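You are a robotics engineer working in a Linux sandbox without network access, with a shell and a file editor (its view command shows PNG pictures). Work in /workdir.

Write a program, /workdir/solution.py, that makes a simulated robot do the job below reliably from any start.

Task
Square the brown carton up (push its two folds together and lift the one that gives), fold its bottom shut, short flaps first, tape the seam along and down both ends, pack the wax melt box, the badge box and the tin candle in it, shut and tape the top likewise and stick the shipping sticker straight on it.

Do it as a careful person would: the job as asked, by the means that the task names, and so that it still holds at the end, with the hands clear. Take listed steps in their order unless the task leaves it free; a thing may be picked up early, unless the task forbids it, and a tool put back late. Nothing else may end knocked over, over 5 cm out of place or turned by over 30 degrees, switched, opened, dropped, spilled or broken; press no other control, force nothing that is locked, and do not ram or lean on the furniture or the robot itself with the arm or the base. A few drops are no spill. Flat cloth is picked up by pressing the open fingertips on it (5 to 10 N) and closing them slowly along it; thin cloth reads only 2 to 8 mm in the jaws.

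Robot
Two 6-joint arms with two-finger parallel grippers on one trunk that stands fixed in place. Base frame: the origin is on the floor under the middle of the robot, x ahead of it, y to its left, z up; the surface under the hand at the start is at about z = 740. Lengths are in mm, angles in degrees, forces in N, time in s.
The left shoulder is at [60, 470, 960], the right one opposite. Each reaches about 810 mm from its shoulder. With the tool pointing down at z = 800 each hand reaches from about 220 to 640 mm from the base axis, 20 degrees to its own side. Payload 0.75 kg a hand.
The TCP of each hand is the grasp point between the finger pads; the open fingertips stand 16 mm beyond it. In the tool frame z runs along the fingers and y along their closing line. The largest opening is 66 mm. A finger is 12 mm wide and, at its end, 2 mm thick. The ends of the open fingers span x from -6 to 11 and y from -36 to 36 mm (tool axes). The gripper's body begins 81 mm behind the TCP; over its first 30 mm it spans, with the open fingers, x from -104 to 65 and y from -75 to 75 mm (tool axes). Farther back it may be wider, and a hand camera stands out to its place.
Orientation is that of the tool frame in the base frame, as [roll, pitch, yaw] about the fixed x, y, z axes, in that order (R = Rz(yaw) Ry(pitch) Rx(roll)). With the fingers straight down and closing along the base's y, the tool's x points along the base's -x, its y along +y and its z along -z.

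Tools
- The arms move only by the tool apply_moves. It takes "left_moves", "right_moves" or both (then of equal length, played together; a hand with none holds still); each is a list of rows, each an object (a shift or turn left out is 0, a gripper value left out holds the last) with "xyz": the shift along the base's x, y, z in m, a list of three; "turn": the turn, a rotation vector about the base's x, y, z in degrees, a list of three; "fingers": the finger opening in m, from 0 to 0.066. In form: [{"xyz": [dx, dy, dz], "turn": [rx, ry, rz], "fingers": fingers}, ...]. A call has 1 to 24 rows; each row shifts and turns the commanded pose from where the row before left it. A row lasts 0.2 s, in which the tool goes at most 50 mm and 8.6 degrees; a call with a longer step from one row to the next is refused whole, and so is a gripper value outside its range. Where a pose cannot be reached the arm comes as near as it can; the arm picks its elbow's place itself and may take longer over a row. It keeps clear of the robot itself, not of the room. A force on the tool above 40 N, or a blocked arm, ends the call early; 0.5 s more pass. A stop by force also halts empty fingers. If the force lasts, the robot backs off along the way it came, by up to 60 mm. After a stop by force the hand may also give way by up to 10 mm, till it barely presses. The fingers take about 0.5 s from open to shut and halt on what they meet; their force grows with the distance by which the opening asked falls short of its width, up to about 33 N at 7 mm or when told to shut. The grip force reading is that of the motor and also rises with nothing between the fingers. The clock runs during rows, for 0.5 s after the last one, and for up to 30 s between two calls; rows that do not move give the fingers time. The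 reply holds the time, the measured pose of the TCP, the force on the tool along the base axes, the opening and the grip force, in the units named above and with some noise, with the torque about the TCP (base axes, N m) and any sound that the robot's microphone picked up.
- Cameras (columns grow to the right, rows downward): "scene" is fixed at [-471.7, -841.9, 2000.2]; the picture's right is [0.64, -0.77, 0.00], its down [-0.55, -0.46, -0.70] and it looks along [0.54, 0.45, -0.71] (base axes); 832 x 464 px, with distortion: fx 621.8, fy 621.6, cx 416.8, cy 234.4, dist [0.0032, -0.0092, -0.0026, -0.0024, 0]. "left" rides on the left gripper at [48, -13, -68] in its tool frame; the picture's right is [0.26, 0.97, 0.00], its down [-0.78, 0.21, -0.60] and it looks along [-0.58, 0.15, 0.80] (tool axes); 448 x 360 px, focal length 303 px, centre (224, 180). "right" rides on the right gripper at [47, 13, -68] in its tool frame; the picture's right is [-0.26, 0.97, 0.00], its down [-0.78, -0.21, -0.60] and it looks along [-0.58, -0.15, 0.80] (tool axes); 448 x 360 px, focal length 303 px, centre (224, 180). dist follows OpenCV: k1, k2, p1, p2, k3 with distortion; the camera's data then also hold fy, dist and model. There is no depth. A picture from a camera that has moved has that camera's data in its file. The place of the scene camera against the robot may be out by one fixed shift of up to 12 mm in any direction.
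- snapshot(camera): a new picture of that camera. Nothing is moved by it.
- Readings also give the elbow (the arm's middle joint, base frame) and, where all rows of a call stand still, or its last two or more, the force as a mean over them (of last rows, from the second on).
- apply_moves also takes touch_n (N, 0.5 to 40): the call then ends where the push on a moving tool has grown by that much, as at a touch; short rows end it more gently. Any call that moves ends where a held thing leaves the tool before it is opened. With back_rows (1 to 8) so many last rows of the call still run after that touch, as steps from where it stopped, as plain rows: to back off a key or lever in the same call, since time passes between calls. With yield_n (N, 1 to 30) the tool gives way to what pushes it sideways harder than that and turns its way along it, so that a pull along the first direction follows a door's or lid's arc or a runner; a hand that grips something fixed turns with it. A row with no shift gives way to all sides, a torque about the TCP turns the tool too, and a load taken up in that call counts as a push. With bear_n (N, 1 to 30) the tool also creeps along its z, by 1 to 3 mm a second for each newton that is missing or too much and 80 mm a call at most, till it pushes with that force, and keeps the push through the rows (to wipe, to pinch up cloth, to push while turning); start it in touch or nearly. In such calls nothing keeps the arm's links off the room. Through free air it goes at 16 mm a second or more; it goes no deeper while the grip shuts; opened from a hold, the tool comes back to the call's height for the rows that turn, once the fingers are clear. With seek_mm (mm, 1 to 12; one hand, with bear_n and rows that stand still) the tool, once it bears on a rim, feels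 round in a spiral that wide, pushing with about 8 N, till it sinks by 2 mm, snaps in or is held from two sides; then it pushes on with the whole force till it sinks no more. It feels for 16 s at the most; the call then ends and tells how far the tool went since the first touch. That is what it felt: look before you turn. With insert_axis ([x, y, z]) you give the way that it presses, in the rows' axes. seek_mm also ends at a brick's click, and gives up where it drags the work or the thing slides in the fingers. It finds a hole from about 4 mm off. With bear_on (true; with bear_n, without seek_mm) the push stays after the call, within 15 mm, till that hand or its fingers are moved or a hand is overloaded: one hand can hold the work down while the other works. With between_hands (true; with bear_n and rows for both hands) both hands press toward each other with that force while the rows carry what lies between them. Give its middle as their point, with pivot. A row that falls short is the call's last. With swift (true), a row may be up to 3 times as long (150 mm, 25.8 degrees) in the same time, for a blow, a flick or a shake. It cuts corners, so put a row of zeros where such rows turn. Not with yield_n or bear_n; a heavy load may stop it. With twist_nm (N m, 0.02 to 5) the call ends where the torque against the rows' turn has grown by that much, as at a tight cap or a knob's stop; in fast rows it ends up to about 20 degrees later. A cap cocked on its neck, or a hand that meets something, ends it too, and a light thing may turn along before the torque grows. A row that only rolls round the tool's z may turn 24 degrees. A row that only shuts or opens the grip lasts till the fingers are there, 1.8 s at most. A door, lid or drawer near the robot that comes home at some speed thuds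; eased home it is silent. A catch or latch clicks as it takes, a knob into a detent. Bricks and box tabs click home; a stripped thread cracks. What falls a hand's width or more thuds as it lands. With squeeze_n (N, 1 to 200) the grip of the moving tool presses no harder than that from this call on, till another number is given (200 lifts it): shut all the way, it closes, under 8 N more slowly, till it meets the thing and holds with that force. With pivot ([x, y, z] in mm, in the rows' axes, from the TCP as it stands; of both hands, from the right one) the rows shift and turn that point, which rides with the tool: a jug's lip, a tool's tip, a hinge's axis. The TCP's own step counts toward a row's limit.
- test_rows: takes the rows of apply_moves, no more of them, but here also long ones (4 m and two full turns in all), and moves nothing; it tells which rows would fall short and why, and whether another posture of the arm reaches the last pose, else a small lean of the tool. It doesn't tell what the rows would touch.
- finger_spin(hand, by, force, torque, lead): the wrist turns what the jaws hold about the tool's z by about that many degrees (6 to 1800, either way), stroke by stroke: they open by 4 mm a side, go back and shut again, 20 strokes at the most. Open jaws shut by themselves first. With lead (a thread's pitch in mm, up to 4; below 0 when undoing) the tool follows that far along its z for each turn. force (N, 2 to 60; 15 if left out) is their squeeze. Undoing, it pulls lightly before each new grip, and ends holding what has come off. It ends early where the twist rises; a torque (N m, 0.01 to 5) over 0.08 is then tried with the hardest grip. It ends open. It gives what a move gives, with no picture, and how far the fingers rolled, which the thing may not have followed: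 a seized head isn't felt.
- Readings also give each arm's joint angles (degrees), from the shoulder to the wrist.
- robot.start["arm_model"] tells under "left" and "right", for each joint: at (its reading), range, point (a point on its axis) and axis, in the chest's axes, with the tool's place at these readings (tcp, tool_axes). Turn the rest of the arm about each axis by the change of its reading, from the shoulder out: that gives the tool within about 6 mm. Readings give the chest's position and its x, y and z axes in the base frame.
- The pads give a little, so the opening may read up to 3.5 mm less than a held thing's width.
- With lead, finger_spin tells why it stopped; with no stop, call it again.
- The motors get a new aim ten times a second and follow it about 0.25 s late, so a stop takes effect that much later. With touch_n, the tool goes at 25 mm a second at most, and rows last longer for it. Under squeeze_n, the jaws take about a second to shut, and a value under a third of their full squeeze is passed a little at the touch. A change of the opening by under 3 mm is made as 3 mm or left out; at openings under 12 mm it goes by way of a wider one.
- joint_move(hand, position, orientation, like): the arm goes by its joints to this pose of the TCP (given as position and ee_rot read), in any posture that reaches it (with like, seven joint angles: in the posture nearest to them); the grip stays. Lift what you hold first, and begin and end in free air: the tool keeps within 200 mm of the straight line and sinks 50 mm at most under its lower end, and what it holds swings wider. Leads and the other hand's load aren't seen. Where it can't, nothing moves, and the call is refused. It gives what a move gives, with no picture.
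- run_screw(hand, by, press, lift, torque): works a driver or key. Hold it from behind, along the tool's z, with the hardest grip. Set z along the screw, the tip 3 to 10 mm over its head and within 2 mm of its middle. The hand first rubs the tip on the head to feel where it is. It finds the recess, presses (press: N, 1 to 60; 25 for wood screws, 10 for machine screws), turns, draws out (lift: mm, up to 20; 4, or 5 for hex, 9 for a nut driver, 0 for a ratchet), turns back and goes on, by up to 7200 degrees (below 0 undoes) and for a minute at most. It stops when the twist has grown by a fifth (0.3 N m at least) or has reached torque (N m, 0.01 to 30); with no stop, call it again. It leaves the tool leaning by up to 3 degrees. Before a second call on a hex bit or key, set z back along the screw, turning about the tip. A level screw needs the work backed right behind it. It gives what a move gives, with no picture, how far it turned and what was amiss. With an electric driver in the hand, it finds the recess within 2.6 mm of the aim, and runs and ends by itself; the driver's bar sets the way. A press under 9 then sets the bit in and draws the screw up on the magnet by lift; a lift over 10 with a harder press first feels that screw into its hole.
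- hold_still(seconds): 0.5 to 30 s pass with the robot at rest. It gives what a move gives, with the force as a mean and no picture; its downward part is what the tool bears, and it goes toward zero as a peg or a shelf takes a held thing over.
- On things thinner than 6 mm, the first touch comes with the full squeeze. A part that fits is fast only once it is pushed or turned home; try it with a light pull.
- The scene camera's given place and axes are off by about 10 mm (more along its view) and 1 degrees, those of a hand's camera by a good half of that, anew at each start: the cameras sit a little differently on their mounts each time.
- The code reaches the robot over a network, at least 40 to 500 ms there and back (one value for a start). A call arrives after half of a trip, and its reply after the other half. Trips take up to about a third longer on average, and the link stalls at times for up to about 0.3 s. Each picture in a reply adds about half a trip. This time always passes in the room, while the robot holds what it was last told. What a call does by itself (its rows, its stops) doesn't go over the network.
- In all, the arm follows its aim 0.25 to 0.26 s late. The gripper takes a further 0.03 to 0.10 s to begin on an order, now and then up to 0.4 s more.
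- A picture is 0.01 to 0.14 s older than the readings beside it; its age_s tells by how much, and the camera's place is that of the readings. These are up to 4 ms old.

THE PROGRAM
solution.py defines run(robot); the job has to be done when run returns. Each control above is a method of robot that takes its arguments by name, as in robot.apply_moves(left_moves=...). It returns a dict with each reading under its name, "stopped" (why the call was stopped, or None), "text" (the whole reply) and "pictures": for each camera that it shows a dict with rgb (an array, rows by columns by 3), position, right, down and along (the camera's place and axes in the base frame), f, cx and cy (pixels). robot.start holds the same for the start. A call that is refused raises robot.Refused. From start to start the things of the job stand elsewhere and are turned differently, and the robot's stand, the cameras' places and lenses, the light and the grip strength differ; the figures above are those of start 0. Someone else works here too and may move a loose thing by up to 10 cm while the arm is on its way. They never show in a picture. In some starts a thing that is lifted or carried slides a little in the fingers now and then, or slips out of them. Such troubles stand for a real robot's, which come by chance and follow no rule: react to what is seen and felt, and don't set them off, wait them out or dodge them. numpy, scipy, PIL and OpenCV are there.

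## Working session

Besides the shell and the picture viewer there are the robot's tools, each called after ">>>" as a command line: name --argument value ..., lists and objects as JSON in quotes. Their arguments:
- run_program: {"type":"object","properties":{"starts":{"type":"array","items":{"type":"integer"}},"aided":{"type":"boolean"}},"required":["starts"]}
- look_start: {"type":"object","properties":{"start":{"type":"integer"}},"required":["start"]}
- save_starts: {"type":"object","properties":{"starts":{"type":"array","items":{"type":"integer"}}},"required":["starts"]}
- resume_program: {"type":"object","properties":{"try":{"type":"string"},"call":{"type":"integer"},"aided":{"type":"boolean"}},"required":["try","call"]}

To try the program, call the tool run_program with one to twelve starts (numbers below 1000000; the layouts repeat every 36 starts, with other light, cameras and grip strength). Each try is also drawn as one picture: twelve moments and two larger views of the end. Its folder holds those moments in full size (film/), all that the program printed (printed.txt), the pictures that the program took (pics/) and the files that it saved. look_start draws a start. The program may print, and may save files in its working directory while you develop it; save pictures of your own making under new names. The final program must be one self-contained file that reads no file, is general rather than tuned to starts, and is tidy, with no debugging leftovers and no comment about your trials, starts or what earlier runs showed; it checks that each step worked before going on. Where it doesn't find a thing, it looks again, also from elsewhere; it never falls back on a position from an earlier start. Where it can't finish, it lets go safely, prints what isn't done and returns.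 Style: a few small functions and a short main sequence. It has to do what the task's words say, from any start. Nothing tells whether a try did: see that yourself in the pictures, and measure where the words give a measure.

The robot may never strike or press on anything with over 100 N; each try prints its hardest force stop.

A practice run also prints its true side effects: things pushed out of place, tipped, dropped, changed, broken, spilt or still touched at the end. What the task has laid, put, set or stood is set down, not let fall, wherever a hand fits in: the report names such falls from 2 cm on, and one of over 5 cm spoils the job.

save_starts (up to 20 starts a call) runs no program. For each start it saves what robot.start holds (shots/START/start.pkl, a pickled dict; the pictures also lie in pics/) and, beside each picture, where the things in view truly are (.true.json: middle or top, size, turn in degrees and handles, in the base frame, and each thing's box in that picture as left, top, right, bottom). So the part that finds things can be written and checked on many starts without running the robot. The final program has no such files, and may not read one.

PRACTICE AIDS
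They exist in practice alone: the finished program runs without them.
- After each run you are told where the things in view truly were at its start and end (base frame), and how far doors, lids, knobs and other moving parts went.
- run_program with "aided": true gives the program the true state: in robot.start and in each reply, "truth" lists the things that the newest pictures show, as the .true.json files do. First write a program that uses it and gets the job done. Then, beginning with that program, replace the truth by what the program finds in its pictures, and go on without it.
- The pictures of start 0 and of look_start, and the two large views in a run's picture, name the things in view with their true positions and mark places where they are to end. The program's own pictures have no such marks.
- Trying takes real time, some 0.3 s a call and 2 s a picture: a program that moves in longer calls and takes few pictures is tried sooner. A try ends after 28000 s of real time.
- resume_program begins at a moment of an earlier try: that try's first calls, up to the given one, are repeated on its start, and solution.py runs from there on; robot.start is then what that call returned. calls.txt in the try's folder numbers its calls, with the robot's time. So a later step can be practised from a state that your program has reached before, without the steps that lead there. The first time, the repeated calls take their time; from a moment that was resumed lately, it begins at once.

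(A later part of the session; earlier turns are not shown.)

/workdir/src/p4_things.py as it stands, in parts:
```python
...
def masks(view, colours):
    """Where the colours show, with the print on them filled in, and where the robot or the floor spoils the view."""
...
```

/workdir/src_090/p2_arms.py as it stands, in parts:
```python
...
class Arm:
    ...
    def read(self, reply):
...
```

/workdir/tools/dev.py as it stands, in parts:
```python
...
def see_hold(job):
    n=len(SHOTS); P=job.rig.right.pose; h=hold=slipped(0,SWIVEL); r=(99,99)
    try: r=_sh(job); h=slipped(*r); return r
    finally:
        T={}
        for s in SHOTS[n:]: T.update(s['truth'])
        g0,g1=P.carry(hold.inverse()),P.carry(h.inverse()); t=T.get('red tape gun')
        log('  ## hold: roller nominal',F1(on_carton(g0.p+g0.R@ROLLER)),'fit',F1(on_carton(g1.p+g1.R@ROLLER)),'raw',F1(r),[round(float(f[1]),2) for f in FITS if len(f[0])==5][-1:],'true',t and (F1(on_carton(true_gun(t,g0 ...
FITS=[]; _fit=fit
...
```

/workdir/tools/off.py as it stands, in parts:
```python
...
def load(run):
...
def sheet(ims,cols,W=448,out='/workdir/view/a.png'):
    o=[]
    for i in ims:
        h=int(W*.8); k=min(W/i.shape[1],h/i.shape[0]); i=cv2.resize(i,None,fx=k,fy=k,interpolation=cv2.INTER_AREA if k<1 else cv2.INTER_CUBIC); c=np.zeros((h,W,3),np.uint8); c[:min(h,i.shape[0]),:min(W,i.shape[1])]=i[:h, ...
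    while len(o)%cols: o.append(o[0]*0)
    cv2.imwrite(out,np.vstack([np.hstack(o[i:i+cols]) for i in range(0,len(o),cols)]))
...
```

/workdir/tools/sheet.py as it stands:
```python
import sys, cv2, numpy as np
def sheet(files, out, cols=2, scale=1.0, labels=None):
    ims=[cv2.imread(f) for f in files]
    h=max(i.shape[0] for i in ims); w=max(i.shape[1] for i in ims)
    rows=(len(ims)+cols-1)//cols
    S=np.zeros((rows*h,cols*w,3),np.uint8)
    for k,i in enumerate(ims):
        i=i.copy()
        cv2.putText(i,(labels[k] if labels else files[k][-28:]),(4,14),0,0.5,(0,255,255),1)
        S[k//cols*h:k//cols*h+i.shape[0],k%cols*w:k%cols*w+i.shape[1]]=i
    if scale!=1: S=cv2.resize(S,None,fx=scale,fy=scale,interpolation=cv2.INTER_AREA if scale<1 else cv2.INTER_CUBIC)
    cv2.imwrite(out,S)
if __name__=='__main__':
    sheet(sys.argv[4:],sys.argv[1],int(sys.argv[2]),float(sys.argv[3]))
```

```bash
cd /workdir; ls runs/092_start1 | grep -E 'v(09[6-9]|10[0-8])'; python3 tools/show.py 092_start1 3 560 98 99 103 105 108 2>&1 | tail -3; cat src/p3_vision.py | head -130
```

```text
v098_left.png
v099_scene.png
v101_left.png
v103_left.png
v105_right.png
v107_right.png
v108_scene.png

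# ---------------------------------------------------------------- cameras

def camera_pose(picture):
    return Pose(vec(*picture["position"]), frame(vec(*picture["along"]), vec(*picture["right"])))


def nudge(pose, error):
    return pose.carry(Pose(error[:3], rotation(error[3:])))


class View:
    """A picture with the calibrated place of its camera."""

    def __init__(self, rig, arm, picture):
        self.rig, self.arm, self.q = rig, arm, arm.q if arm else None
        self.rgb, self.given = picture["rgb"], camera_pose(picture)
        self.focal = vec(picture["f"], picture.get("fy", picture["f"]))
        self.middle = vec(picture["cx"], picture["cy"]) - .5
        self.distortion = vec(*picture.get("dist", [0] * 5))
        self.place()

    def place(self):
        arm = self.arm
        self.camera = arm.true(self.q).carry(arm.mount) if arm else nudge(self.given, self.rig.scene_error)

    def project(self, points):
        local = (points - self.camera.p) @ self.camera.R
        x, y = np.moveaxis(local[..., :2] / np.maximum(local[..., 2:], 1), -1, 0)
        k1, k2, p1, p2, k3 = self.distortion
        r = np.minimum(x * x + y * y, 1.5)
        bent = [x * k + 2 * p1 * x * y + p2 * (r + 2 * x * x), y * k + 2 * p2 * x * y + p1 * (r + 2 * y * y)]
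        return self.middle + self.focal * np.stack(bent, -1)

    def short_of(self, x):
        """Which pixels look down past the table's level at less than that x."""
        normal = vec(self.camera.p[2] - TABLE, 0, x - self.camera.p[0]) @ self.camera.R
        rows, columns = np.ogrid[:self.rgb.shape[0], :self.rgb.shape[1]]
        right, down = (columns - self.middle[0]) / self.focal[0], (rows - self.middle[1]) / self.focal[1]
        return right * normal[0] + down * normal[1] + normal[2] < 0

    def local_rays(self, pixels):
        flat = cv2.undistortPoints(((pixels - self.middle) / self.focal).reshape(-1, 1, 2), np.eye(3), self.distortion)
        rays = np.c_[flat[:, 0], np.ones(len(flat))]
        return rays / norm(rays, axis=1)[:, None]


def features(view):
    grey = cv2.cvtColor(view.rgb, cv2.COLOR_RGB2GRAY)
    bright = cv2.blur(grey, (15, 15)) > .45 * np.percentile(grey, 85)
    finder = cv2.SIFT_create(1200, contrastThreshold=.02, enable_precise_upscale=True)
    keys, codes = finder.detectAndCompute(grey, np.uint8(bright))
    return np.array([key.pt for key in keys]).reshape(-1, 2), codes


def track_features(views):
    """Spots seen in three or more views (in two, if there are few): for each sighting its view, its spot and its ray."""
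    found = [features(view) for view in views]
    first = np.cumsum([0] + [len(pixels) for pixels, _ in found])
    links = []
    for (i, (a, codes_a)), (j, (b, codes_b)) in itertools.combinations(enumerate(found), 2):
        if min(len(a), len(b)) < 12:
            continue
        pairs = np.array([(m.queryIdx, m.trainIdx) for m, n in cv2.BFMatcher().knnMatch(codes_a, codes_b, 2)
                          if m.distance < .75 * n.distance and norm(a[m.queryIdx] - b[m.trainIdx]) > 3])
        if len(pairs) >= 12:
            agree = cv2.findHomography(a[pairs[:, 0]], b[pairs[:, 1]], cv2.RANSAC, 2)[1].ravel() > 0
            if agree.sum() >= 12:
                links += list(pairs[agree] + first[[i, j]])
    if not links:
        raise Trouble("the views have nothing in common")
    graph = coo_matrix((np.ones(len(links)), np.array(links).T), shape=(first[-1], first[-1]))
    spot = connected_components(graph, directed=False)[1]
    seen_in = np.repeat(np.arange(len(views)), np.diff(first))
    rays = np.vstack([view.local_rays(pixels) for view, (pixels, _) in zip(views, found) if len(pixels)])
    keep = np.bincount(spot)[spot] >= (3 if len(views) > 9 else 2)
    return seen_in[keep], np.unique(spot[keep], return_inverse=True)[1], rays[keep]


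def triangulate(origins, rays, spot, weights):
    across = (np.eye(3) - rays[:, :, None] * rays[:, None]) * weights[:, None, None]
    left, right = np.zeros((spot.max() + 1, 3, 3)), np.zeros((spot.max() + 1, 3, 1))
    np.add.at(left, spot, across)
    np.add.at(right, spot, across @ origins[:, :, None])
    return np.linalg.solve(left + 1e-9 * np.eye(3), right)[..., 0]


ARM_DOUBT = vec(1, .4, .4, 3, 2, 2, 8, 8, 8, 4, 4, 4, .5, .5, .5)  # joints, shoulder, camera mount
SCENE_DOUBT = vec(12, 12, 20, 1, 1, 1)


def calibrate(rig, views):
    """Finds the joint offsets and camera mounts that make all views agree; gives the spots seen."""
    seen_in, spot, local = track_features(views)
    doubt = np.r_[ARM_DOUBT, ARM_DOUBT, SCENE_DOUBT]
    weights = np.ones(len(spot))

    def misses(errors):
        for arm, error in zip(rig.arms, errors[:30].reshape(2, 15)):
            arm.offsets, arm.shift, arm.mount = error[:6], error[6:9], nudge(arm.given_mount, error[9:])
        rig.scene_error = errors[30:]
        for view in views:
            view.place()
        origins = np.array([view.camera.p for view in views])[seen_in]
        axes = np.array([view.camera.R for view in views])[seen_in]
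        spots = triangulate(origins, np.einsum("nij,nj->ni", axes, local), spot, weights)
        sight = np.einsum("nji,nj->ni", axes, spots[spot] - origins)
        return 300 * (sight / norm(sight, axis=1)[:, None] - local)[:, :2], spots

    def cost(errors):
        pixels = misses(errors)[0] * np.sqrt(weights)[:, None]
        at_work = [arm.true(q).p - arm.forward(q).p for arm in rig.arms for q in [vec(45, 25, 90, 0, 65, 45)]]
        return np.r_[pixels.ravel(), errors / doubt, np.ravel(at_work) / 2]

    errors = np.zeros(len(doubt))
    for tolerance in (6, 3, 1.5, 1, .7, .7, None):
        errors = least_squares(cost, errors, x_scale=doubt, max_nfev=4).x
        pixels, spots = misses(errors)
        if tolerance:
            weights = 1 / (1 + (norm(pixels, axis=1) / tolerance) ** 2) ** 2
    return spots[np.bincount(spot, weights) > 1]
```

View /workdir/view/a.png

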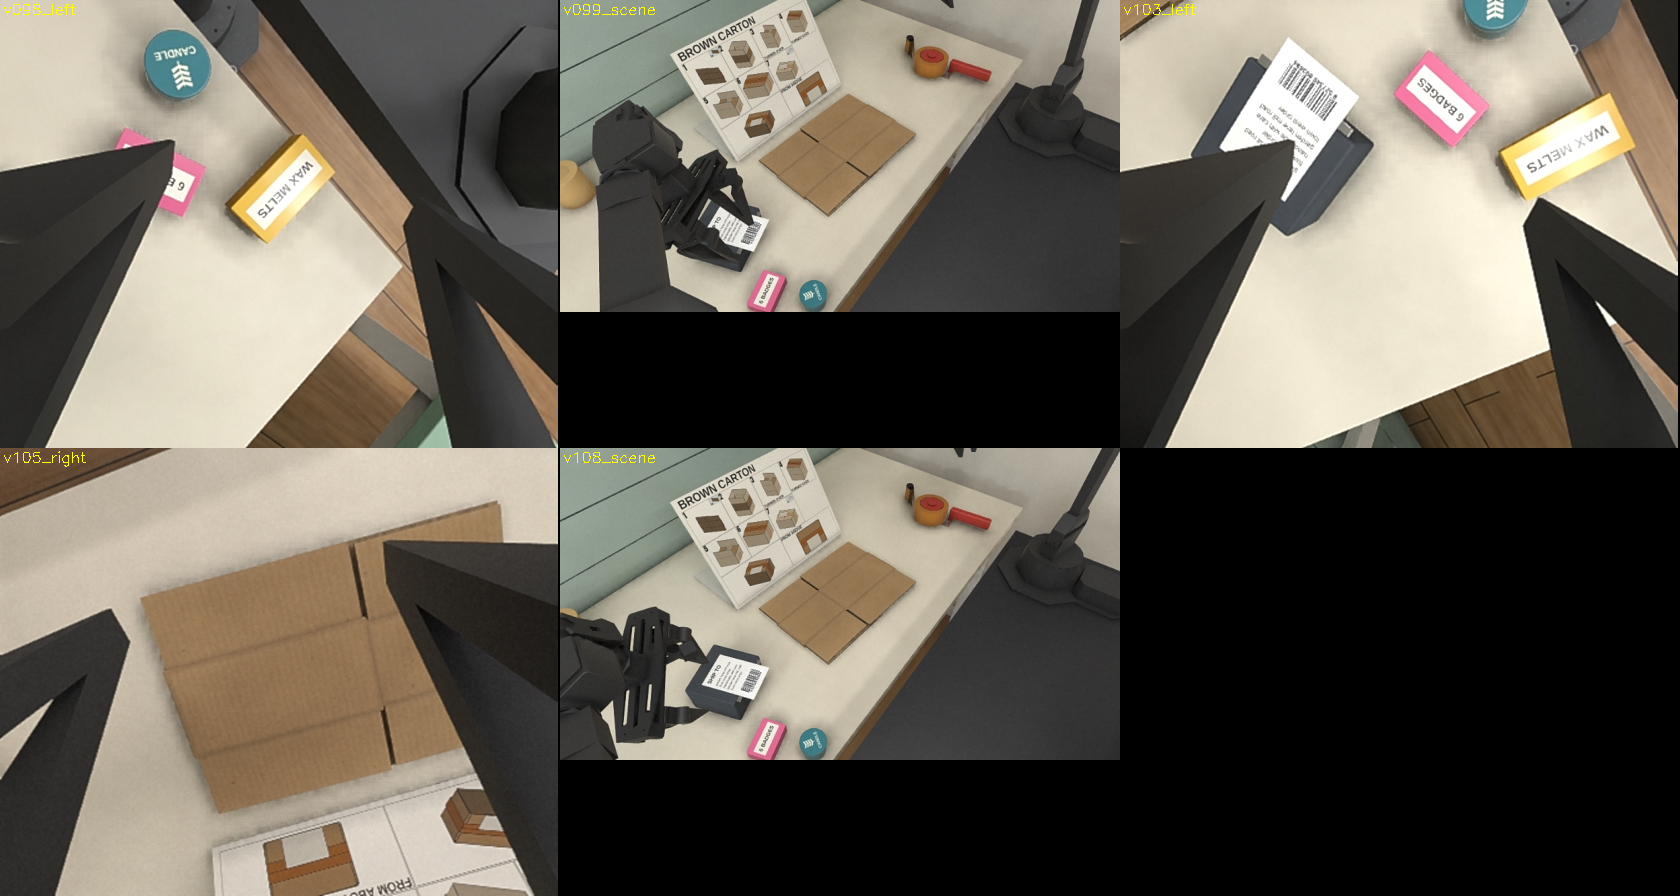

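```bash
cd /workdir; sed -n 1,175p src/p4_things.py
```

```text
# ---------------------------------------------------------------- finding things

COLOURS = {  # log(red / green) and log(green / blue), against those of the table
    "table": (0, 0), "white": (-.05, -.12), "wall": (-.2, -.08), "card": (.17, .23), "tape": (.38, .6),
    "red": (.95, .06), "yellow": (.18, .85), "pink": (.55, -.3), "rose": (.25, -.2), "teal": (-.55, -.14)}
WHITE, CARD = ("white", "wall"), ("card", "tape")
TABLE_GRID = np.stack(np.meshgrid(np.arange(170., 700, 4), np.arange(-850., 460, 4), [TABLE], indexing="ij"), -1)[:, :, 0]


def tones(view):
    """For each pixel its two colour ratios and its brightness."""
    r, g, b = np.moveaxis(np.log(cv2.GaussianBlur(view.rgb.astype("f4"), (0, 0), .6) + 4), -1, 0)
    return np.dstack([r - g, g - b, np.maximum(np.maximum(r, g), b)])


def sample(image, pixels, outside=0):
    return map_coordinates(image, [pixels[..., 1], pixels[..., 0]], order=1, cval=outside)


def table_tone(views):
    seen = np.vstack([np.stack([sample(layer, view.project(TABLE_GRID[::4, ::4])).ravel()
                                for layer in np.moveaxis(tones(view), -1, 0)], -1) for view in views])
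    seen = seen[(seen[:, 2] > 0) & (abs(seen[:, 0] - .04) < .12) & (abs(seen[:, 1] - .11) < .12)]
    return np.median(seen[seen[:, 2] > np.percentile(seen[:, 2], 90) - .25], axis=0)


@lru_cache(maxsize=12)
def paint(view):
    """How far each pixel belongs to each colour, and how warm, light and dark (as the robot and the feeder) it is."""
    tone = np.float32(tones(view) - view.rig.table_tones[view.arm])
    far = np.stack([norm(tone[..., :2] - np.float32(colour), axis=-1) for colour in COLOURS.values()])
    share = np.exp((far.min(0) - far) / .06)
    layers = dict(zip(COLOURS, share / share.sum(0)))
    grey = layers["table"] + layers["white"] + layers["wall"]
    dark = np.clip((-.5 - .7 * (1 - grey) - tone[..., 2]) / .35, 0, 1)
    layers.update(dark=dark, light=tone[..., 2], warmth=tone[..., 0] + tone[..., 1])
    return {name: np.int16(1000 * values) for name, values in layers.items()}


def layer(view, *names):
    return sum(np.float32(paint(view)[name]) for name in names) / 1000


def masks(view, colours):
    """Where the colours show, with the print on them filled in, and where the robot or the floor spoils the view."""
    dark = layer(view, "dark")
    hidden = np.float32(cv2.blur(dark, (3, 3)) > .45)
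    if "dark" in colours:
        return dark, 0 * hidden
    shown = layer(view, *colours) * (1 - dark)
    if "table" in colours:
        return shown, hidden
    if "card" in colours:  # the floor may be as brown: an edge against it is of use, but is not missed
        return shown, np.maximum(hidden, .2 * view.short_of(view.rig.table_front))
    if "white" in colours:
        shown = np.clip((shown - .25) / .35, 0, 1)
        return np.maximum(shown, binary_fill_holes(shown > .5)), view.arm.finger_mask if view.arm else hidden
    return np.maximum(shown, binary_fill_holes(shown > .5) & (dark + layer(view, "card") * (1 - dark) < .5)), hidden


def outline(view, parts):
    """Marks along the parts' outer contour (as blends of two corners, with normals), and the area inside it."""
    height, width = view.rgb.shape[:2]
    inside, marks, first = np.zeros((height, width), np.uint8), [], 0
    for part in parts:
        corners = view.project(part)
        hull = cv2.convexHull(corners.astype("f4"), returnPoints=False)[:, 0]
        cv2.fillConvexPoly(inside, np.int32(np.clip(corners[hull], -3000, 3000) * 16), 1, shift=4)
        for a, b in zip(hull, np.roll(hull, -1)):
            edge = corners[b] - corners[a]
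            count = int(min(norm(edge) / 5 + .7, 60))
            marks += [(first + a, first + b, (k + .5) / count, *unit([edge[1], -edge[0]])) for k in range(count)]
        first += len(part)
    marks = np.reshape(marks, (-1, 5))
    beyond = mark_pixels(view, parts, marks) + 2.5 * marks[:, 3:]
    return marks[sample(inside, beyond, 1) == 0], inside


def mark_pixels(view, parts, marks):
    corners, blend = np.vstack(parts), marks[:, 2:3]
    return view.project(corners[marks[:, 0].astype(int)] * (1 - blend) + corners[marks[:, 1].astype(int)] * blend)


def find_edges(view, parts, shown, hidden, reach):
    """Searches across the contour for the colour's edge: the marks that found it, where, and how many could."""
    marks, inside = outline(view, parts)
    start, normals = mark_pixels(view, parts, marks), marks[:, 3:]
    reach = max(2, round(reach * view.focal[0] / norm(parts[0].mean(0) - view.camera.p)))
    steps = np.arange(-reach - 2, reach + 2.1, .5)
    line = start[:, None] + steps[:, None] * normals[:, None]
    value, blocked = sample(shown, line), sample(hidden, line, 1) > .3
    blocked = blocked[:, :-8] | blocked[:, 4:-4] | blocked[:, 8:]
    drop = (value[:, :-8] - value[:, 8:] + value[:, 2:-6] - value[:, 6:-2]) * ~blocked
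    best = np.argmax(drop * (1 - .3 * abs(steps[4:-4]) / reach), axis=1)
    near = drop ** 2 * (drop > 0) * (abs(np.arange(drop.shape[1]) - best[:, None]) <= 3)
    edge = start + normals * (near @ steps[4:-4] / (near.sum(1) + 1e-9))[:, None]
    found = drop[np.arange(len(drop)), best] > .8
    could = ~blocked[:, 2 * reach] & (found | (sample(hidden, start) < .1))
    area = (inside > 0) & (hidden < .3)
    return marks[found], edge[found], (could.sum(), found.sum(), area.sum(), shown[area].sum())


def fit(shape, guess, doubt, views, colours, reaches=(20, 12, 7, 4, 2.5)):
    """The numbers that lay shape(numbers) on the colours' outline in all views, and how well it lies (0 to 1)."""
    layers = [masks(view, colours) for view in views]
    guess, doubt, errors = vec(*guess), vec(*doubt), np.zeros(len(guess))

    def misses(errors):
        parts = shape(guess + errors * doubt)
        off = np.concatenate([((mark_pixels(view, parts, marks) - edges) * marks[:, 3:]).sum(1)
                              for view, (marks, edges, _) in zip(views, found)])
        scale = max(.7, reach / 5)
        return np.r_[np.sign(off) * scale * np.sqrt(np.log1p((off / scale) ** 2)), errors]

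    for reach in reaches:
        parts = shape(guess + errors * doubt)
        found = [find_edges(view, parts, *pair, reach) for view, pair in zip(views, layers)]
        errors = least_squares(misses, errors, max_nfev=8).x
    could, did, area, filled = np.sum([counts for _, _, counts in found], axis=0)
    return guess + errors * doubt, did / (could + 10) * np.sqrt(filled / (area + 1))


def best_fit(shape, guesses, doubt, views, colours):
    rough = [fit(shape, guess, doubt, views, colours, (30, 20, 12, 5)) for guess in guesses]
    return fit(shape, max(rough, key=lambda result: result[1])[0], doubt, views, colours, (7, 4, 2.5))


def votes(views, colours, height):
    """For each place of the grid, at that height, the share of the views that show the colours there."""
    total, counts = 0, .5
    for view in views:
        shown, hidden = masks(view, colours)
        pixels = view.project(TABLE_GRID + height * UP)
        open_view = sample(hidden, pixels, 1) < .1
        total, counts = total + open_view * sample(shown, pixels), counts + open_view
    return np.float32(total / counts)


def spot(views, colours, height, size):
    """The place over the table where most views show the colours; a sticker must also have dark around it."""
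    def score(colours):
        return cv2.GaussianBlur(votes(views, colours, height) ** 2, (0, 0), size / 12, borderType=cv2.BORDER_CONSTANT)

    total = score(colours) * (score(("dark",)) if "white" in colours else 1)
    return TABLE_GRID[np.unravel_index(np.argmax(total), total.shape)]


def table_edges(views):
    """The x of the table's front edge and the y of its left one, as far as the grid goes."""
    seen, x, y = votes(views, ("table",), 0) > .4, TABLE_GRID[:, 0, 0], TABLE_GRID[0, :, 1]
    return x[np.argmax(seen[:, y > -100].mean(1) > .25)], y[::-1][np.argmax(seen[x > 300].mean(0)[::-1] > .25)]


class Thing:
    """A rigid thing on the table, with the parts that show its colours on either face and those that take up room."""

    def __init__(self, name, colours, size, period=180, faces=None, solids=None, sure=.35, also=()):
        self.name, self.size, self.period, self.sure = name, vec(*size), period, sure
        self.own_colours, self.colours = colours, colours + also
        self.solids = solids or [block(ZERO, size)]
        self.faces = faces or {0: self.solids}
        self.pose = None

    def lying(self, x, y, angle, roll=0):
        return on_table(x, y, angle, self.size[2] / 2).carry(Pose(ZERO, rotation(roll * X)))

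    def locate(self, views, same_face=False):
        """Fits the thing where it was last seen and, if that is doubtful, anywhere; tells whether it was found."""
        face = self.pose and 180 * (self.pose.R[2, 2] < 0)

        def fit_from(guesses, roll):
            numbers, quality = best_fit(lambda n: placed(self.lying(*n, roll), self.faces[roll]), guesses, (30, 30, 30),
                                        views, self.colours)
            return self.lying(*numbers, roll), quality
```

```bash
cd /workdir; cat tools/off.py | head -50; sed -n 175,200p src/p4_things.py; cat tools/reg.py
```

```text
# offline: rebuild the views of a run
import sys,glob,pickle,time,os
exec(''.join(open(f).read() for f in sorted(glob.glob('/workdir/src/p*.py'))))
np.set_printoptions(precision=1,suppress=True,linewidth=200)
class FakeRig(Rig):
    def __init__(s): 
        s.left=Arm('left',1,ZERO); s.right=Arm('right',-1,ZERO); s.arms=(s.left,s.right); s.table_front,s.table_left=170,420
def load(run):
    d=sorted(glob.glob(f'/workdir/runs/{run}*'))[0]; D=pickle.load(open(d+'/shots.pkl','rb')); rig=FakeRig(); rig.scene_error=D['scene']
    for a,(o,t,m,g) in zip(rig.arms,D['cal']): a.offsets,a.shift,a.mount,a.given_mount=o,t,Pose(*m),Pose(*g)
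    V=[]; T={}
    for s in D['shots']:
        arm={'left':rig.left,'right':rig.right}.get(s['cam'])
        if arm: arm.q=s['q']; arm.opening=s['opening']
        v=View(rig,arm,dict(s['pic'],rgb=cv2.imread(f"{d}/v{s['n']:03d}_{s['cam']}.png")[...,::-1].copy())); v.truth=s['truth']; v.n=s['n']; v.by=s['by']; v.poses=s['poses']; V.append(v)
        for k,t in v.truth.items(): T.setdefault(k,t)
    cams={None:'scene',rig.left:'left',rig.right:'right'}
    rig.table_tones={a:(D["tones"][n] if D.get("tones") else ZERO) for a,n in cams.items()}
    return rig,V,T
def draw(v,parts,col=(0,255,0),im=None):
    im=v.rgb[...,::-1].copy() if im is None else im
    m,_=outline(v,parts)
    for p in mark_pixels(v,parts,m): cv2.circle(im,tuple(np.int32(np.round(p))),0,col,-1)
    return im
def sheet(ims,cols,W=448,out='/workdir/view/a.png'):
    o=[]
    for i in ims:
        h=int(W*.8); k=min(W/i.shape[1],h/i.shape[0]); i=cv2.resize(i,None,fx=k,fy=k,interpolation=cv2.INTER_AREA if k<1 else cv2.INTER_CUBIC); c=np.zeros((h,W,3),np.uint8); c[:min(h,i.shape[0]),:min(W,i.shape[1])]=i[:h,:W]; o.append(c)
    while len(o)%cols: o.append(o[0]*0)
    cv2.imwrite(out,np.vstack([np.hstack(o[i:i+cols]) for i in range(0,len(o),cols)]))
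PAL=dict(table=(200,200,200),white=(255,255,255),wall=(120,160,120),card=(60,110,170),tape=(0,120,255),red=(0,0,220),yellow=(0,230,230),pink=(200,100,255),teal=(170,170,0),dark=(0,0,0))
def seg(v): return np.uint8(sum(layer(v,k)[...,None]*np.array(c) for k,c in PAL.items()))
            return self.lying(*numbers, roll), quality

        def fits():
            if self.pose:
                yield fit_from([(*self.pose.p[:2], bearing(self.pose.R[:, 0]))], face)
            for roll in [face] if same_face else self.faces:
                mark = self.faces[roll][0] @ rotation(roll * X).T
                centre = spot(views, self.own_colours, self.size[2] / 2 + mark[:, 2].max() - 5, self.size[1])
                angles = np.arange(self.period // 30) * 30 - self.period / 2
                yield fit_from([(*(centre - rotation(a * UP) @ mark.mean(0))[:2], a) for a in angles], roll)

        pose, quality = choose(fits(), lambda result: result[1], max(.6, self.sure + .1))
        if quality > self.sure:
            self.pose = pose
        return quality > self.sure


BOARD = 3.5
HALF_LENGTH, HALF_WIDTH = 106.75, 76.75  # from the carton's middle to its flaps' hinges
LONG_HINGE, SHORT_HINGE, FLAP = 51, 47, 75


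class Carton(NamedTuple):
    """The carton's state. Its flap angles are those of the upper end, counted inwards from upright."""
    x: float
    y: float
exec(open('/workdir/tools/off.py').read())
import re
src=open('/workdir/tools/dev.py').read(); F1=lambda v:' '.join('%.1f'%x for x in v)
exec(src[src.index('def true_carton'):src.index('_fc=fit_carton')])
for r in sys.argv[1:]:
    rig,V,T=load(r); d=glob.glob(f'/workdir/runs/{r}')[0]; D=pickle.load(open(d+'/shots.pkl','rb'))
    for a,m in zip(rig.arms,D['fingers']): a.finger_mask=np.float32(np.unpackbits(m).reshape(360,448))
    L=open(d+'/log.txt').read(); n0=int(re.search(r'==== clear_the_bench call (\d+)',L)[1])
    W=[v for v in V if v.n<=n0 and (not v.arm or v.camera.R[2,2]<-.6)][-12:]; rig.table_front,rig.table_left=table_edges(W)
    job=Job.__new__(Job); Rig0=Rig; Rig=lambda r:rig; job.__init__(None); Rig=Rig0
    out=[]
    for t in (*job.goods,job.gun,job.feeder):
        ok=t.locate(W); tr=T.get({'tape gun':'red tape gun','sticker':'label feeder'}.get(t.name,t.name))
        out.append(f"{t.name[:3]} {norm(t.pose.p[:2]-tr['centre'][:2]):.0f}" if ok and tr else t.name+' --')
    c,q=find_flat_carton(W); print(r,out,F1(c[:3]),round(q,2),'|',true_carton(T)[:28])
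    last=c
    for m in re.finditer(r'## \[(\d+)\] (\w+) (lying|inverted|upright) ([-\d. ]+) flaps ([-\d ]+) q ([\d.]+)',L):
        n=int(m[1]); 
        if m[2] not in('see_carton','check_carton'): continue
        g=Carton(*map(float,m[4].split()),*map(float,m[5].split()),m[3]); vs=[v for v in V if n-(5 if m[2]=='see_carton' else 3)<v.n<=n][-3:]
        if m[2]=='see_carton': c,q=fit_carton(vs,[g]); print('   see',n,m[3][:3],'q',m[6],'->%.2f'%q,'d %.1f %.1f'%(np.hypot(c.x-g.x,c.y-g.y),c.angle-g.angle)) if q<.7 or np.hypot(c.x-g.x,c.y-g.y)>3 else 0; last=c
        else:
            c,q=place_carton(vs,last)
            if q<.55 or not c.is_at(last[:3],7,3): print('   check',n,len(vs),m[3][:3],'q',m[6],'->%.2f'%q,'d %.1f %.1f'%(np.hypot(c.x-last.x,c.y-last.y),c.angle-last.angle))
```

```bash
cd /workdir; cat > /tmp/t1.py <<'E'
exec(open('/workdir/tools/off.py').read())
rig,V,T=load('092_start1'); ims=[]
for v in V:
    if v.n in (98,103,121,130):
        s,h=masks(v,('yellow',)); ims+=[v.rgb[...,::-1].copy(),np.uint8(np.dstack([255*h,255*s,255*s]))]
sheet(ims,4,400)
E
python3 /tmp/t1.py
```

```text
(no output)
```

View /workdir/view/a.png

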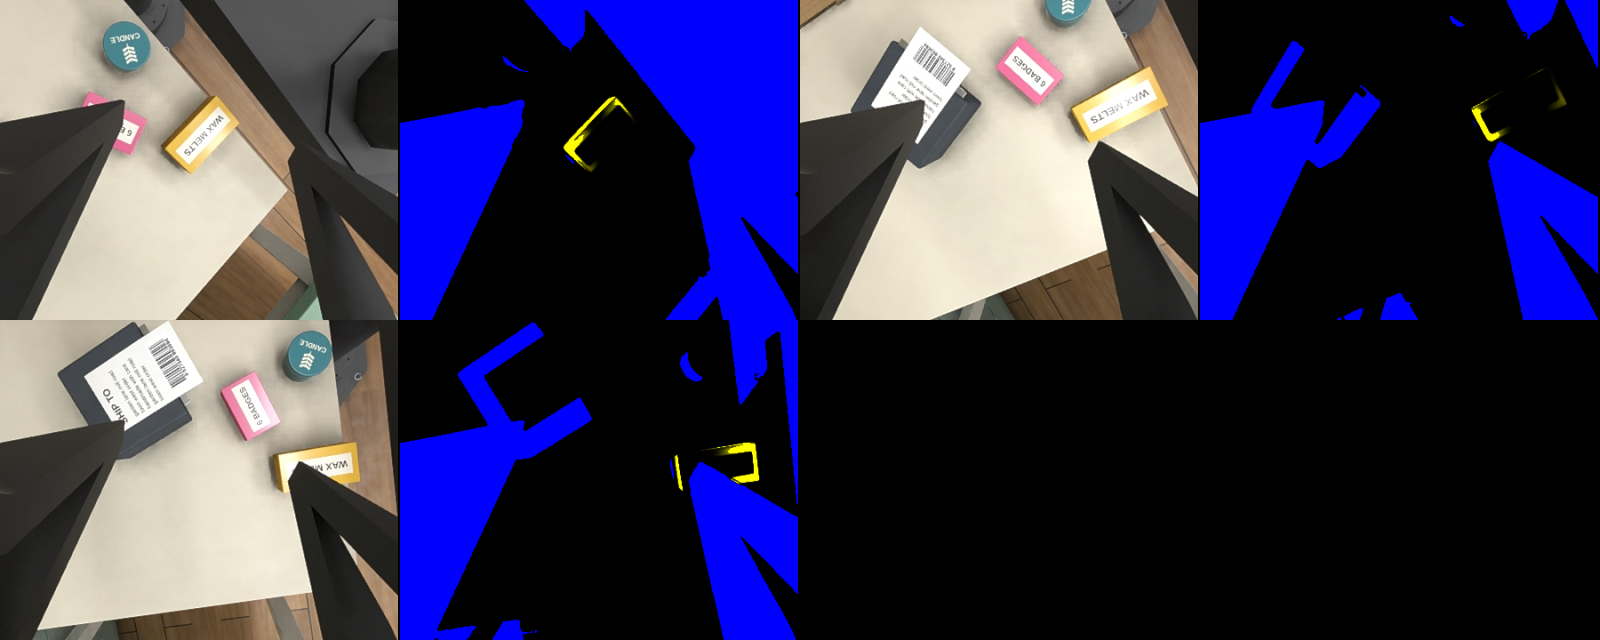

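```bash
cd /workdir; cat src/p8_tape.py
```

```text
# ---------------------------------------------------------------- the tape gun

GUN_PARKING = on_table(420, -650, 5, 29)
GUN_TURNING = GUN_PARKING.carry(Pose(-40 * X, rotation(180 * Y)))
GUN_GRASP = Pose(vec(-53, -17, -20), frame(leaning(X, 13), -X))
GUN_HANDLE, GUN_HUB = block(vec(-90, -17, 2), (128, 19, 27)), drum(vec(37, 10, 25), 35.5, 2)
GUN_FACES = {0: [GUN_HUB, GUN_HANDLE],
             180: [block(vec(-99, -17, 7), (106, 19, 27)), GUN_HUB[GUN_HUB[:, 1] > 26] - vec(4, 1, 46)]}
GUN_ON_EDGE = [block(vec(-130, 0, -30), (106, 28, 22)), drum(ZERO, 53.5, 50) @ rotation(90 * X)]
ROLLER = vec(141.5, -50.5, 0)
GUN_OUTLINE = np.vstack([drum(ROLLER - UP, 12.5, 56), drum(vec(33, 9, -1), 53.5, 56),
                         [(-45, -32, -29), (-45, 22, -29), (-152, -17, -15)]])
SWIVEL = 6
# The fingers' place along the parked gun, their height, and the hand's lean towards its handle.
TURNING_OVER = [(70, 0, 0), (35, 120, -8), (-10, 280, -25), (-25, 280, 45),
                (-45, 190, 40), (-85, 100, 28), (-110, 0, 13)]
# The roller's height over the top, and the gun's pitch.
UP_THE_FAR_END = [(-46, 83), (-39, 82), (-32, 81), (-25, 79), (-18, 78), (-12, 77), (-7, 76)]
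DOWN_THE_NEAR_END = (-13, -19, -26, -33, -40, -46)
# The roller's place along the seam and over the top, the gun's pitch, the push forwards and upwards, and the twist.
ONTO_THE_TOP = [(122, -7, 76, -3), (120.5, 0, 74, -3), (120.5, 7, 72, -3, -1), (114, 15, 68, -1.5, -.5), (96, 15, 66),
                (93, 13, 66, 0, -7), (85, 13, 66, 0, -11), (74, 12, 66, 0, -11, -2), (62, 12, 65, 0, -11, -4)]
ALONG_THE_SEAM = [(40, 12, 60, 0, -11, -6), (10, 12, 54, 0, -10, -8), (-20, 12, 48, 0, -9, -9), (-50, 12, 42, 0, -8, -10),
                  (-80, 12, 38, 0, -7, -10), (-94, 12, 35, 0, -7, -10), (-104, 12, 33, 0, -7, -10),
                  (-108, 14, 32, 0, -2), (-118, 14, 28), (-128, 6, 24), (-128, -8, 22)]


def grasp_gun(job, grasp, way):
    """Takes the lying gun by its handle, in a posture that can follow the way."""
    rig, arm, gun, before = job.rig, job.rig.right, job.gun, job.gun.pose
    rig.enter({arm: [before.carry(grasp).moved(130 * UP).opened(OPEN), *way]})
    if gun.locate([rig.view(arm), rig.view()], same_face=True) and before.steps_to(gun.pose, 25, 10) > 1:
        raise Trouble("the tape gun has been moved")
    grasp = gun.pose.carry(grasp).opened(46)
    rig.go(arm, grasp.moved(50 * UP), free=True)
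    rig.go(arm, grasp, step=15, touch_n=18)
    rig.take_hold(arm, 20)


def release_gun(job, place):
    rig, arm = job.rig, job.rig.right
    rig.grip(arm, 46)
    rig.go(arm, arm.goal.moved(110 * UP))
    rig.leave(arm)
    job.gun.pose = place


def handle_grasp(along, slant, tilt=0, side=-1):
    axes = rotation(tilt * X) @ frame(leaning(X, slant), side * X)
    return Pose(vec(along, -17, 0) + TIP * axes[:, 2], axes)


def topple_gun(job):
    """For a gun that has come to stand on its edge: a push at the top of its roll lays it flat."""
    rig, arm, obstacles = job.rig, job.rig.right, job.obstacles()
    gun = Thing("tape gun", ("red",), (306, 50, 114), 360, {0: GUN_ON_EDGE}, sure=.2, also=("tape",))
    job.find(gun)

    def path_with(way, lean, side):
        axes = rotation(lean * Y) @ frame(-UP, side * Y)
        return [gun.pose.carry(Pose(vec(0, way * across, up), axes)).opened(OPEN)
                for across, up in ((-65, 130), (-65, 28), (35, 28), (35, 130))]

    def score(path):
        fallen = 1.4 * path[2].p - .4 * path[1].p - 55 * UP
        return min(leeway(arm, path, obstacles, path[1:3]), gap(obstacles, [block(fallen, (110, 110, 58))]),
                   fallen[0] - rig.table_front - 30)

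    first = 1 if gun.pose.R[:, 1] @ (GUN_PARKING.p - gun.pose.p) > 0 else -1
    path = choose(itertools.starmap(path_with, itertools.product((first, -first), (0, 20, -20), (1, -1))), score, 8)
    rig.enter({arm: path})
    rig.go(arm, *path[1:], step=15, touch_n=18)
    rig.leave(arm)


def turn_gun_over(job):
    """For a gun on its wrong face: lifted by its handle's end, it swivels to hang, and is swung over and laid down."""
    rig, arm = job.rig, job.rig.right
    path = arm.easiest([GUN_PARKING.carry(handle_grasp(along, -lean, 0, side)).moved(height * UP)
                        for along, height, lean in TURNING_OVER] for side in (1, -1))
    grasp_gun(job, GUN_TURNING.inverse().carry(path[0]), path)
    rig.go(arm, *path[1:], step=20, turn=6)
    release_gun(job, GUN_PARKING)


def slide_gun(job, place):
    """Slides the gun to the place; one that has fallen may need another grasp, two goes, or to be turned over."""
    try:
        job.find(job.gun, sweeps=1)
    except Trouble:
        return topple_gun(job)
    arm, start = job.rig.right, job.gun.pose
    wrong_face = bool(start.R[2, 2] < 0)
    place = GUN_TURNING if wrong_face else place
    if start.steps_to(place, 25, 12) == 1:
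        return turn_gun_over(job) if wrong_face else True
    grasps = [GUN_GRASP][wrong_face:] + [handle_grasp(-85, slant, tilt + 180 * wrong_face, side) for tilt in (0, 20, -20)
                                         for slant in (0, 20, -20, -45) for side in (-1, 1)]
    ends = [place, start.towards(place, .5), start._replace(p=(start.p + place.p) / 2)]

    def way(end, grasp):
        return [start.carry(grasp).moved(3 * UP), end.carry(grasp).moved(3 * UP), end.carry(grasp)]

    obstacles = job.obstacles()
    end, grasp = choose(itertools.product(ends, grasps), lambda option: leeway(arm, way(*option), obstacles, way(*option)), 8)
    grasp_gun(job, grasp, way(end, grasp))
    job.rig.go(arm, *way(end, grasp), step=15, turn=4)
    release_gun(job, end)


def upright_gun(roller, u, pitch):
    axes = frame(np.cross(u, UP), slope(u, -pitch))
    return Pose(roller - axes @ ROLLER, axes)


def raising(lying):
    """The gun's way to upright. Its nose stays on the table, since carried level it would swivel in the fingers."""
    hand, way = lying.carry(GUN_GRASP).p, []
    for part in np.linspace(0, 1, 11):
        axes = lying.towards(upright_gun(ZERO, heading(-55), 80), part).R
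        x, y, _ = hand + part * vec(76, 124, 0) - axes @ GUN_GRASP.p
        lift = np.interp(part, (0, .25, .6, 1), (0, 2, 2, 32))
        way.append(Pose(vec(x, y, TABLE + lift - (GUN_OUTLINE @ axes[2]).min()), axes))
    return way


def bear_gun(arm, hold):
    arm.tool, arm.centre, arm.weight = *placed(hold.inverse(), [ROLLER, vec(26, 0, 0)]), 4


def slipped(slide, swivel, twist=0):
    """The hand's pose on the gun, which always swivels a little under its weight."""
    return Pose(GUN_GRASP.p - slide * X, rotation(twist * UP) @ rotation(-swivel * Y) @ GUN_GRASP.R)


def see_hold(job):
    """Measures how the gun sits in the fingers, and makes sure that the carton has stayed."""
    rig, hand = job.rig, job.rig.right.pose
    views = look(rig, rig.left, job.carton.at(-70, 110, 240), hand.p) + [rig.view()]
    (slide, swivel, *_), quality = fit(lambda n: placed(hand.moved(n[2:]).carry(slipped(*n[:2]).inverse()), [GUN_HANDLE]),
                                       (0, SWIVEL, 0, 0, 0), (8, 4, 3, 3, .5), views, job.gun.colours)
    job.check_carton(views[-1:])
    if quality < .25 or abs(slide) > 18 or abs(swivel - SWIVEL) > 10:
        raise Trouble("the tape gun has slipped in the fingers")
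    return slide, swivel


def holding_paths(carton, lean):
    """The left hand first holds both long flaps down, then, out of the gun's way, only the carton."""
    back = heading(carton.angle + 150)
    across = Pose(carton.at(-40, 0, 4), frame(leaning(back, lean), back))
    aside = Pose(carton.at(-10, 58, 4), frame(leaning(carton.w, 50), -carton.w))
    return [across.moved(110 * UP + 70 * carton.w).opened(OPEN), across.moved(62 * UP),
            across.pushing(-8 * UP), across.pushing(-16 * UP),
            across, across.moved(30 * UP + 10 * carton.w), across.moved(40 * UP + 130 * carton.w), aside.moved(40 * UP),
            aside.pushing(-8 * UP), aside.pushing(-15 * UP)]


def lowest_pitch(roller_height):
    """A low pitch keeps the blade off the near end and the twist on the grip small; the robot's platform limits it."""
    return 20 + .37 * max(0, 835 - roller_height)


class Roller:
    """The roller of the gun in the right hand. Tape that sticks under it is heard ripping off the roll.

    The handle gives way in the fingers under a few newtons, so the roller is pressed on by twisting the hand on it.
    """

    def __init__(self, job, slide, swivel):
        self.rig, self.arm, self.carton = job.rig, job.rig.right, job.carton
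        self.slide, self.swivel, self.side, self.trim = slide, swivel, 0, 0

    def place(self, twist):
        gun = self.arm.pose.carry(slipped(self.slide, self.swivel, twist).inverse())
        return (gun.p + gun.R @ ROLLER - self.carton.at(0, 0, 0)) @ self.carton.pose.R

    def roll(self, along, height, pitch, forward=0, upward=0, twist=0):
        """Takes the roller there, with the gun in line with the seam as far as the wrist allows."""
        arm, carton, hold = self.arm, self.carton, slipped(self.slide, self.swivel, twist)
        point = carton.at(along, self.side + self.trim, height)
        poses = (upright_gun(point, heading(carton.angle + yaw), pitch).carry(hold) for yaw in range(15))
        pose = choose(poses, lambda pose: arm.follow([pose], arm.q)[0], 5)
        bear_gun(arm, hold)
        self.rig.go(arm, pose.pushing(forward * carton.u + upward * UP), step=5, turn=3)
        self.trim = np.clip(self.trim + .6 * (self.side - self.place(twist)[1]), -12, 12)

    def roll_over_end(self, inward, steps):
        """Twists till the tape sticks, and rolls on; again to either side, if too little sticks. Gives the last step.

        The fingers' opening shows the true twist, and with it where the roller meets the wall.
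        """
        rig, arm, along, rips = self.rig, self.arm, -124 * inward, 0
        for self.side in self.side + vec(0, -8, 8):
            self.roll(along - 5 * inward, *steps[0])
            rig.heard, twist, push = "", 0, 2.5
            for k, (height, pitch) in enumerate(steps[:1] * 5 + steps):
                if 2 <= k < 6 and "rip" in rig.heard:
                    continue
                twist += 3 if k < 6 else 1.2
                step = along, height, pitch, inward * push, 0, inward * twist
                self.roll(*step)
                along += .6 * (self.place(inward * (2 + 3.3 * (arm.opening - 21.7)))[0] - along)
                push = np.clip(push + .2 * inward * arm.lag @ self.carton.u, 2, 8)
            self.slide, self.swivel = self.slide + twist / 4, self.swivel + twist / 10  # the gun creeps in the fingers
            rips += rig.heard.count("rip")
            if rips > 1:
                break
        if not rips and inward < 0:
            raise Trouble("the tape did not stick to the far end")
        return step

    def cut(self, along, height, pitch, *pressing):
        self.rig.heard = ""
        for tilted in np.arange(max(pitch, 32) + 6, 64, 6):
            if "snap" not in self.rig.heard:
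                self.roll(along, height, tilted, *pressing)


def run_gun(job, roller):
    """Rolls the tape up the far end, along the seam and down the near end, and tilts the gun there till it cuts."""
    rig, left, carton = job.rig, job.rig.left, job.carton
    holding = left.easiest(holding_paths(carton, lean) for lean in (40, 45, 50))
    rig.enter({left: holding})
    rig.go(left, holding[1], free=True)
    rig.go(left, *holding[2:4], step=8)
    roller.roll(136, *UP_THE_FAR_END[0])
    roller.roll_over_end(-1, UP_THE_FAR_END)
    for step in ONTO_THE_TOP:
        roller.roll(*step)
    rig.go(left, *holding[4:8], step=25)
    rig.go(left, *holding[8:], step=8)
    for step in ALONG_THE_SEAM:
        roller.roll(*step)
    roller.swivel *= 1.1
    near_end = [(height, lowest_pitch(carton.at(0, 0, height)[2])) for height in DOWN_THE_NEAR_END]
    roller.cut(*roller.roll_over_end(1, near_end))


def lay_gun_down(job, way, hold):
    """From anywhere on the carton, back along the way that it was raised."""
    rig, (left, right), carton = job.rig, job.rig.arms, job.carton
    roller = right.pose.p + right.pose.R @ right.tool
    if right.opening > 12 and abs((roller - carton.pose.p) @ carton.w) < 60:
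        off = right.pose.moved(20 * unit(roller - carton.pose.p))
        rig.strive(right, off, off.moved(max(0, carton.at(0, 0, 35)[2] - roller[2]) * UP), step=15)
        rig.back_off(left)
        way = way[:-1] + [upright_gun(carton.at(10, -170, 35), heading(carton.angle - 15), 65)]
    rig.retrace(right, [pose.carry(hold) for pose in way])
    right.drop_load()
    release_gun(job, way[0])


def shows_tape(views, points, across, normal, enough):
    """Whether each of the points of a face is more orange, in some view of that face, than the card beside it."""
    def contrast(view):
        warmth = [sample(layer(view, "warmth"), view.project(points + off * across), np.nan) for off in (-10, 10, -46, 46)]
        return np.nan_to_num(np.minimum(*warmth[:2]) - np.maximum(*warmth[2:]))

    seen = [contrast(view) for view in views if unit(view.camera.p - points[0]) @ normal > .25]
    return np.max([np.zeros(len(points)), *seen], axis=0) > enough


def seam_is_taped(job, carton):
    return shows_tape(job.views, np.array([carton.at(along, 0, 0) for along in range(-91, 92, 14)]), carton.w, UP, .4)


def end_is_taped(job, arm, side, eye):
    carton = job.carton
    points = np.array([carton.at(side * (HALF_LENGTH + 2), 0, -down) for down in (16, 26, 36)])
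    views = job.views + look(job.rig, arm, carton.at(*eye), points[1])
    return shows_tape(views, points, carton.w, side * carton.u, .1).all()


def is_taped(job):
    """Whether the pictures show tape all along the seam and down both ends."""
    carton, (left, right) = job.carton, job.rig.arms
    return (min(carton.left, carton.right) > 80 and seam_is_taped(job, carton).all()
            and end_is_taped(job, left, -1, (-225, 70, 160)) and end_is_taped(job, right, 1, (205, -80, 165)))


def is_in_sealing_place(job, distance, turn):
    """Tells whether the carton stands where it can be sealed; if not, it is taken there."""
    carton = job.carton
    if any(carton.is_at(place, distance, turn) for place in SEALING_PLACES):
        return True
    if carton.right < 80:
        drag(job, SEALING_PLACES)
    else:
        clasp(job, job.clear_place(SEALING_PLACES, lambda place: carton.put(place).parts()))


def tape(job):
    rig, arm, carton = job.rig, job.rig.right, job.see_carton()
    if is_taped(job):
        return True
    if not is_in_sealing_place(job, 18, 5):
        return False
    job.repeat(slide_gun, GUN_PARKING, tries=9)
    grasp_gun(job, GUN_GRASP, [pose.carry(GUN_GRASP) for pose in raising(job.gun.pose)[:2]])
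    way = raising(job.gun.pose) + [upright_gun(carton.at(150, -170, -20), heading(carton.angle - 25), 83)]
    ready = upright_gun(carton.at(140, 0, -20), carton.u, 83)
    fresh, hold = slipped(0, SWIVEL), slipped(80, SWIVEL)  # till it is seen, it may have slid to the handle's end
    bear_gun(arm, fresh)
    try:
        rig.go(arm, *[pose.carry(fresh) for pose in [*way[1:], ready]], step=20, turn=5, free=True)
        roller = Roller(job, *see_hold(job))
        hold = slipped(roller.slide + 8, roller.swivel)
        job.expect(carton._replace(left=90, right=90, near=90, far=90))
        run_gun(job, roller)
    finally:
        lay_gun_down(job, way, hold)
```

```bash
cd /workdir; for s in 12 23 5 24 20; do echo "== $s"; (W=150 tools/st 092_start$s tape_bottom 'shows|TROUBLE|hold:|====';  W=150 tools/st 092_start$s tape_top 'shows|TROUBLE|hold:|====') | sed 's/hold: roller nominal/H/; s/a move was stopped: stopped in//; s/; the commanded.*//; s/ MB.*//' | awk '/shows/{printf "%s ", $3; p=1; next} {if(p) print ""; p=0; print}' ; done | cut -c1-150
```

```text
== 12
==== tape_bottom call 243
## H 136.2 1.8 -20.0 fit 136.4 21.0 -20.9 raw -0.0 11.6 [0.87] true ('136.8 16.5 -17.8', '-1.9 4.9 0.6')
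## TROUBLE the carton has been moved
11111111111111 100 11111111111111 100 
## H 134.0 3.5 -18.9 fit 134.1 20.9 -21.5 raw 1.7 11.1 [0.84] true ('132.8 20.2 -18.3', '2.1 4.7 0.0')
## TROUBLE  row 4 (right hand): the held thing left the tool
11111111111111 100 11111111111111 100 
## TROUBLE  row 24 (right hand): the held thing left the tool
## TROUBLE  row 24 (right hand): the held thing left the tool
==== FAILED Traceback (most recent call last):
11111111111111 
==== tape_top call 776
## H 138.5 -1.3 -23.3 fit 139.0 18.4 -26.9 raw 2.4 11.7 [0.86] true ('140.0 10.1 -23.7', '-3.9 5.1 0.6')
11111111111111 111 000 
## H 137.2 4.7 -19.4 fit 137.4 24.4 -22.4 raw 2.1 11.7 [0.81] true ('136.8 22.2 -18.3', '-1.4 5.8 0.3')
11111111111111 111 000 
## H 134.0 4.1 -20.7 fit 134.3 20.6 -24.1 raw 2.3 10.8 [0.89] true ('136.4 16.7 -20.8', '-1.9 4.4 0.9')
11111111111111 111 001 
## H 136.4 0.7 -24.3 fit 136.8 15.4 -27.6 raw 2.3 10.3 [0.88] true ('139.8 12.9 -23.7', '-0.8 4.3 1.1')
## TROUBLE a place is out of reach
## TROUBLE a place is out of reach
## TROUBLE  row 4 (right hand): the arm was blocked
11111111111111 111 000 
## H 134.8 -0.9 -22.7 fit 135.3 15.7 -26.5 raw 2.8 10.8 [0.84] true ('136.3 10.9 -22.4', '-2.4 4.7 0.6')
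## TROUBLE  row 3 (right hand): the arm was blocked
## TROUBLE  row 4 (right hand): the arm was blocked
11111111111111 111 100 
## H 133.3 2.5 -20.6 fit 133.4 20.9 -22.1 raw 0.6 11.4 [0.84] true ('133.2 17.6 -18.3', '-2.3 5.2 0.3')
## TROUBLE repeated tries did not work
==== FAILED Traceback (most recent call last):
== 23
==== tape_bottom call 279
## TROUBLE the tape gun has slipped in the fingers
## H 135.9 2.0 -21.0 fit 135.9 2.0 -21.0 raw 99.0 99.0 [0.84] true ('136.2 32.6 -21.8', '-1.4 9.9 -0.2')
## H 136.0 4.2 -19.5 fit 136.2 24.2 -22.3 raw 2.0 11.8 [0.82] true ('135.2 19.2 -19.0', '0.1 5.4 -0.4')
11111111111111 111 100 
## H 137.9 4.0 -19.2 fit 138.4 19.0 -24.3 raw 4.2 10.3 [0.81] true ('135.9 17.0 -20.1', '0.4 4.5 -0.6')
11111111111111 111 111 
==== tape_top call 779
## H 139.3 1.0 -21.3 fit 139.8 17.8 -25.0 raw 2.6 10.9 [0.82] true ('139.4 12.6 -22.4', '-0.9 4.2 -0.2')
11111111111111 111 000 
## H 136.9 -0.3 -20.7 fit 137.6 16.2 -26.5 raw 4.8 10.7 [0.84] true ('138.8 11.0 -22.6', '-0.7 4.1 0.1')
11111111111111 111 000 
## H 135.9 0.8 -22.6 fit 136.8 17.5 -29.6 raw 6.0 10.7 [0.84] true ('138.2 11.3 -25.4', '-1.0 4.3 0.3')
11111111111111 111 000 
## H 134.1 3.8 -17.7 fit 135.0 20.6 -26.2 raw 7.7 10.7 [0.83] true ('135.4 18.8 -21.0', '0.9 4.4 -0.0')
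11111111111111 111 000 
## H 134.0 1.3 -22.0 fit 134.7 17.5 -28.2 raw 5.2 10.6 [0.84] true ('134.3 12.3 -23.9', '-0.7 4.2 -0.2')
11111111111111 111 000 
## H 138.3 0.6 -20.8 fit 138.9 18.8 -25.5 raw 3.8 11.2 [0.83] true ('136.8 15.4 -21.7', '0.5 4.9 -0.8')
## TROUBLE  row 4 (right hand): the held thing left the tool
## TROUBLE repeated tries did not work
==== FAILED Traceback (most recent call last):
== 5
==== tape_bottom call 277
## H 133.3 2.8 -23.1 fit 133.7 10.5 -25.9 raw 2.2 8.2 [0.84] true ('135.9 11.5 -25.5', '-0.7 1.1 -0.3')
11111111111111 111 111 
==== tape_top call 614
## H 138.0 0.5 -20.9 fit 137.9 8.5 -20.1 raw -1.4 8.3 [0.83] true ('141.9 13.3 -21.5', '0.9 1.8 -0.2')
11111111111111 111 101 
## TROUBLE the tape gun has slipped in the fingers
## H 139.0 -0.3 -17.4 fit 139.0 -0.3 -17.4 raw 99.0 99.0 [0.08] true ('144.9 -59.7 -90.0', '1.5 -14.5 -0.7')
11111111111111 111 010 
## H 135.5 1.5 -22.0 fit 135.9 7.8 -25.5 raw 3.0 7.8 [0.85] true ('137.8 10.2 -22.3', '-1.7 1.2 -0.3')
11111111111111 111 111 == 24
==== tape_bottom call 309
## H 136.1 5.3 -18.6 fit 135.7 26.9 -15.8 raw -3.7 12.5 [0.8] true ('134.2 22.7 -13.1', '-0.7 5.7 -0.1')
11111111111111 111 101 
## H 132.5 5.4 -18.9 fit 132.4 27.5 -19.3 raw -0.4 12.5 [0.77] true ('132.9 22.6 -14.3', '0.0 5.6 0.6')
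## TROUBLE a place is out of reach
## TROUBLE  row 4 (right hand): the arm was blocked
## TROUBLE  row 4 (right hand): the arm was blocked
11111111111111 111 111 
==== tape_top call 754
## H 140.2 0.5 -23.9 fit 140.4 22.0 -23.5 raw -1.4 12.4 [0.9] true ('140.3 14.3 -19.2', '-2.2 5.2 0.3')
11111111111111 111 111 == 20
==== tape_bottom call 331
## H 135.4 4.4 -22.2 fit 135.6 22.5 -24.8 raw 1.8 11.2 [0.84] true ('139.6 13.9 -23.3', '-0.9 4.5 -0.2')
11111111111111 111 111 
==== tape_top call 685
## H 137.6 -0.2 -25.2 fit 138.1 18.2 -28.1 raw 1.7 11.4 [0.79] true ('141.9 10.1 -26.2', '-0.2 4.4 -0.2')
11111111111111 111 111 
```

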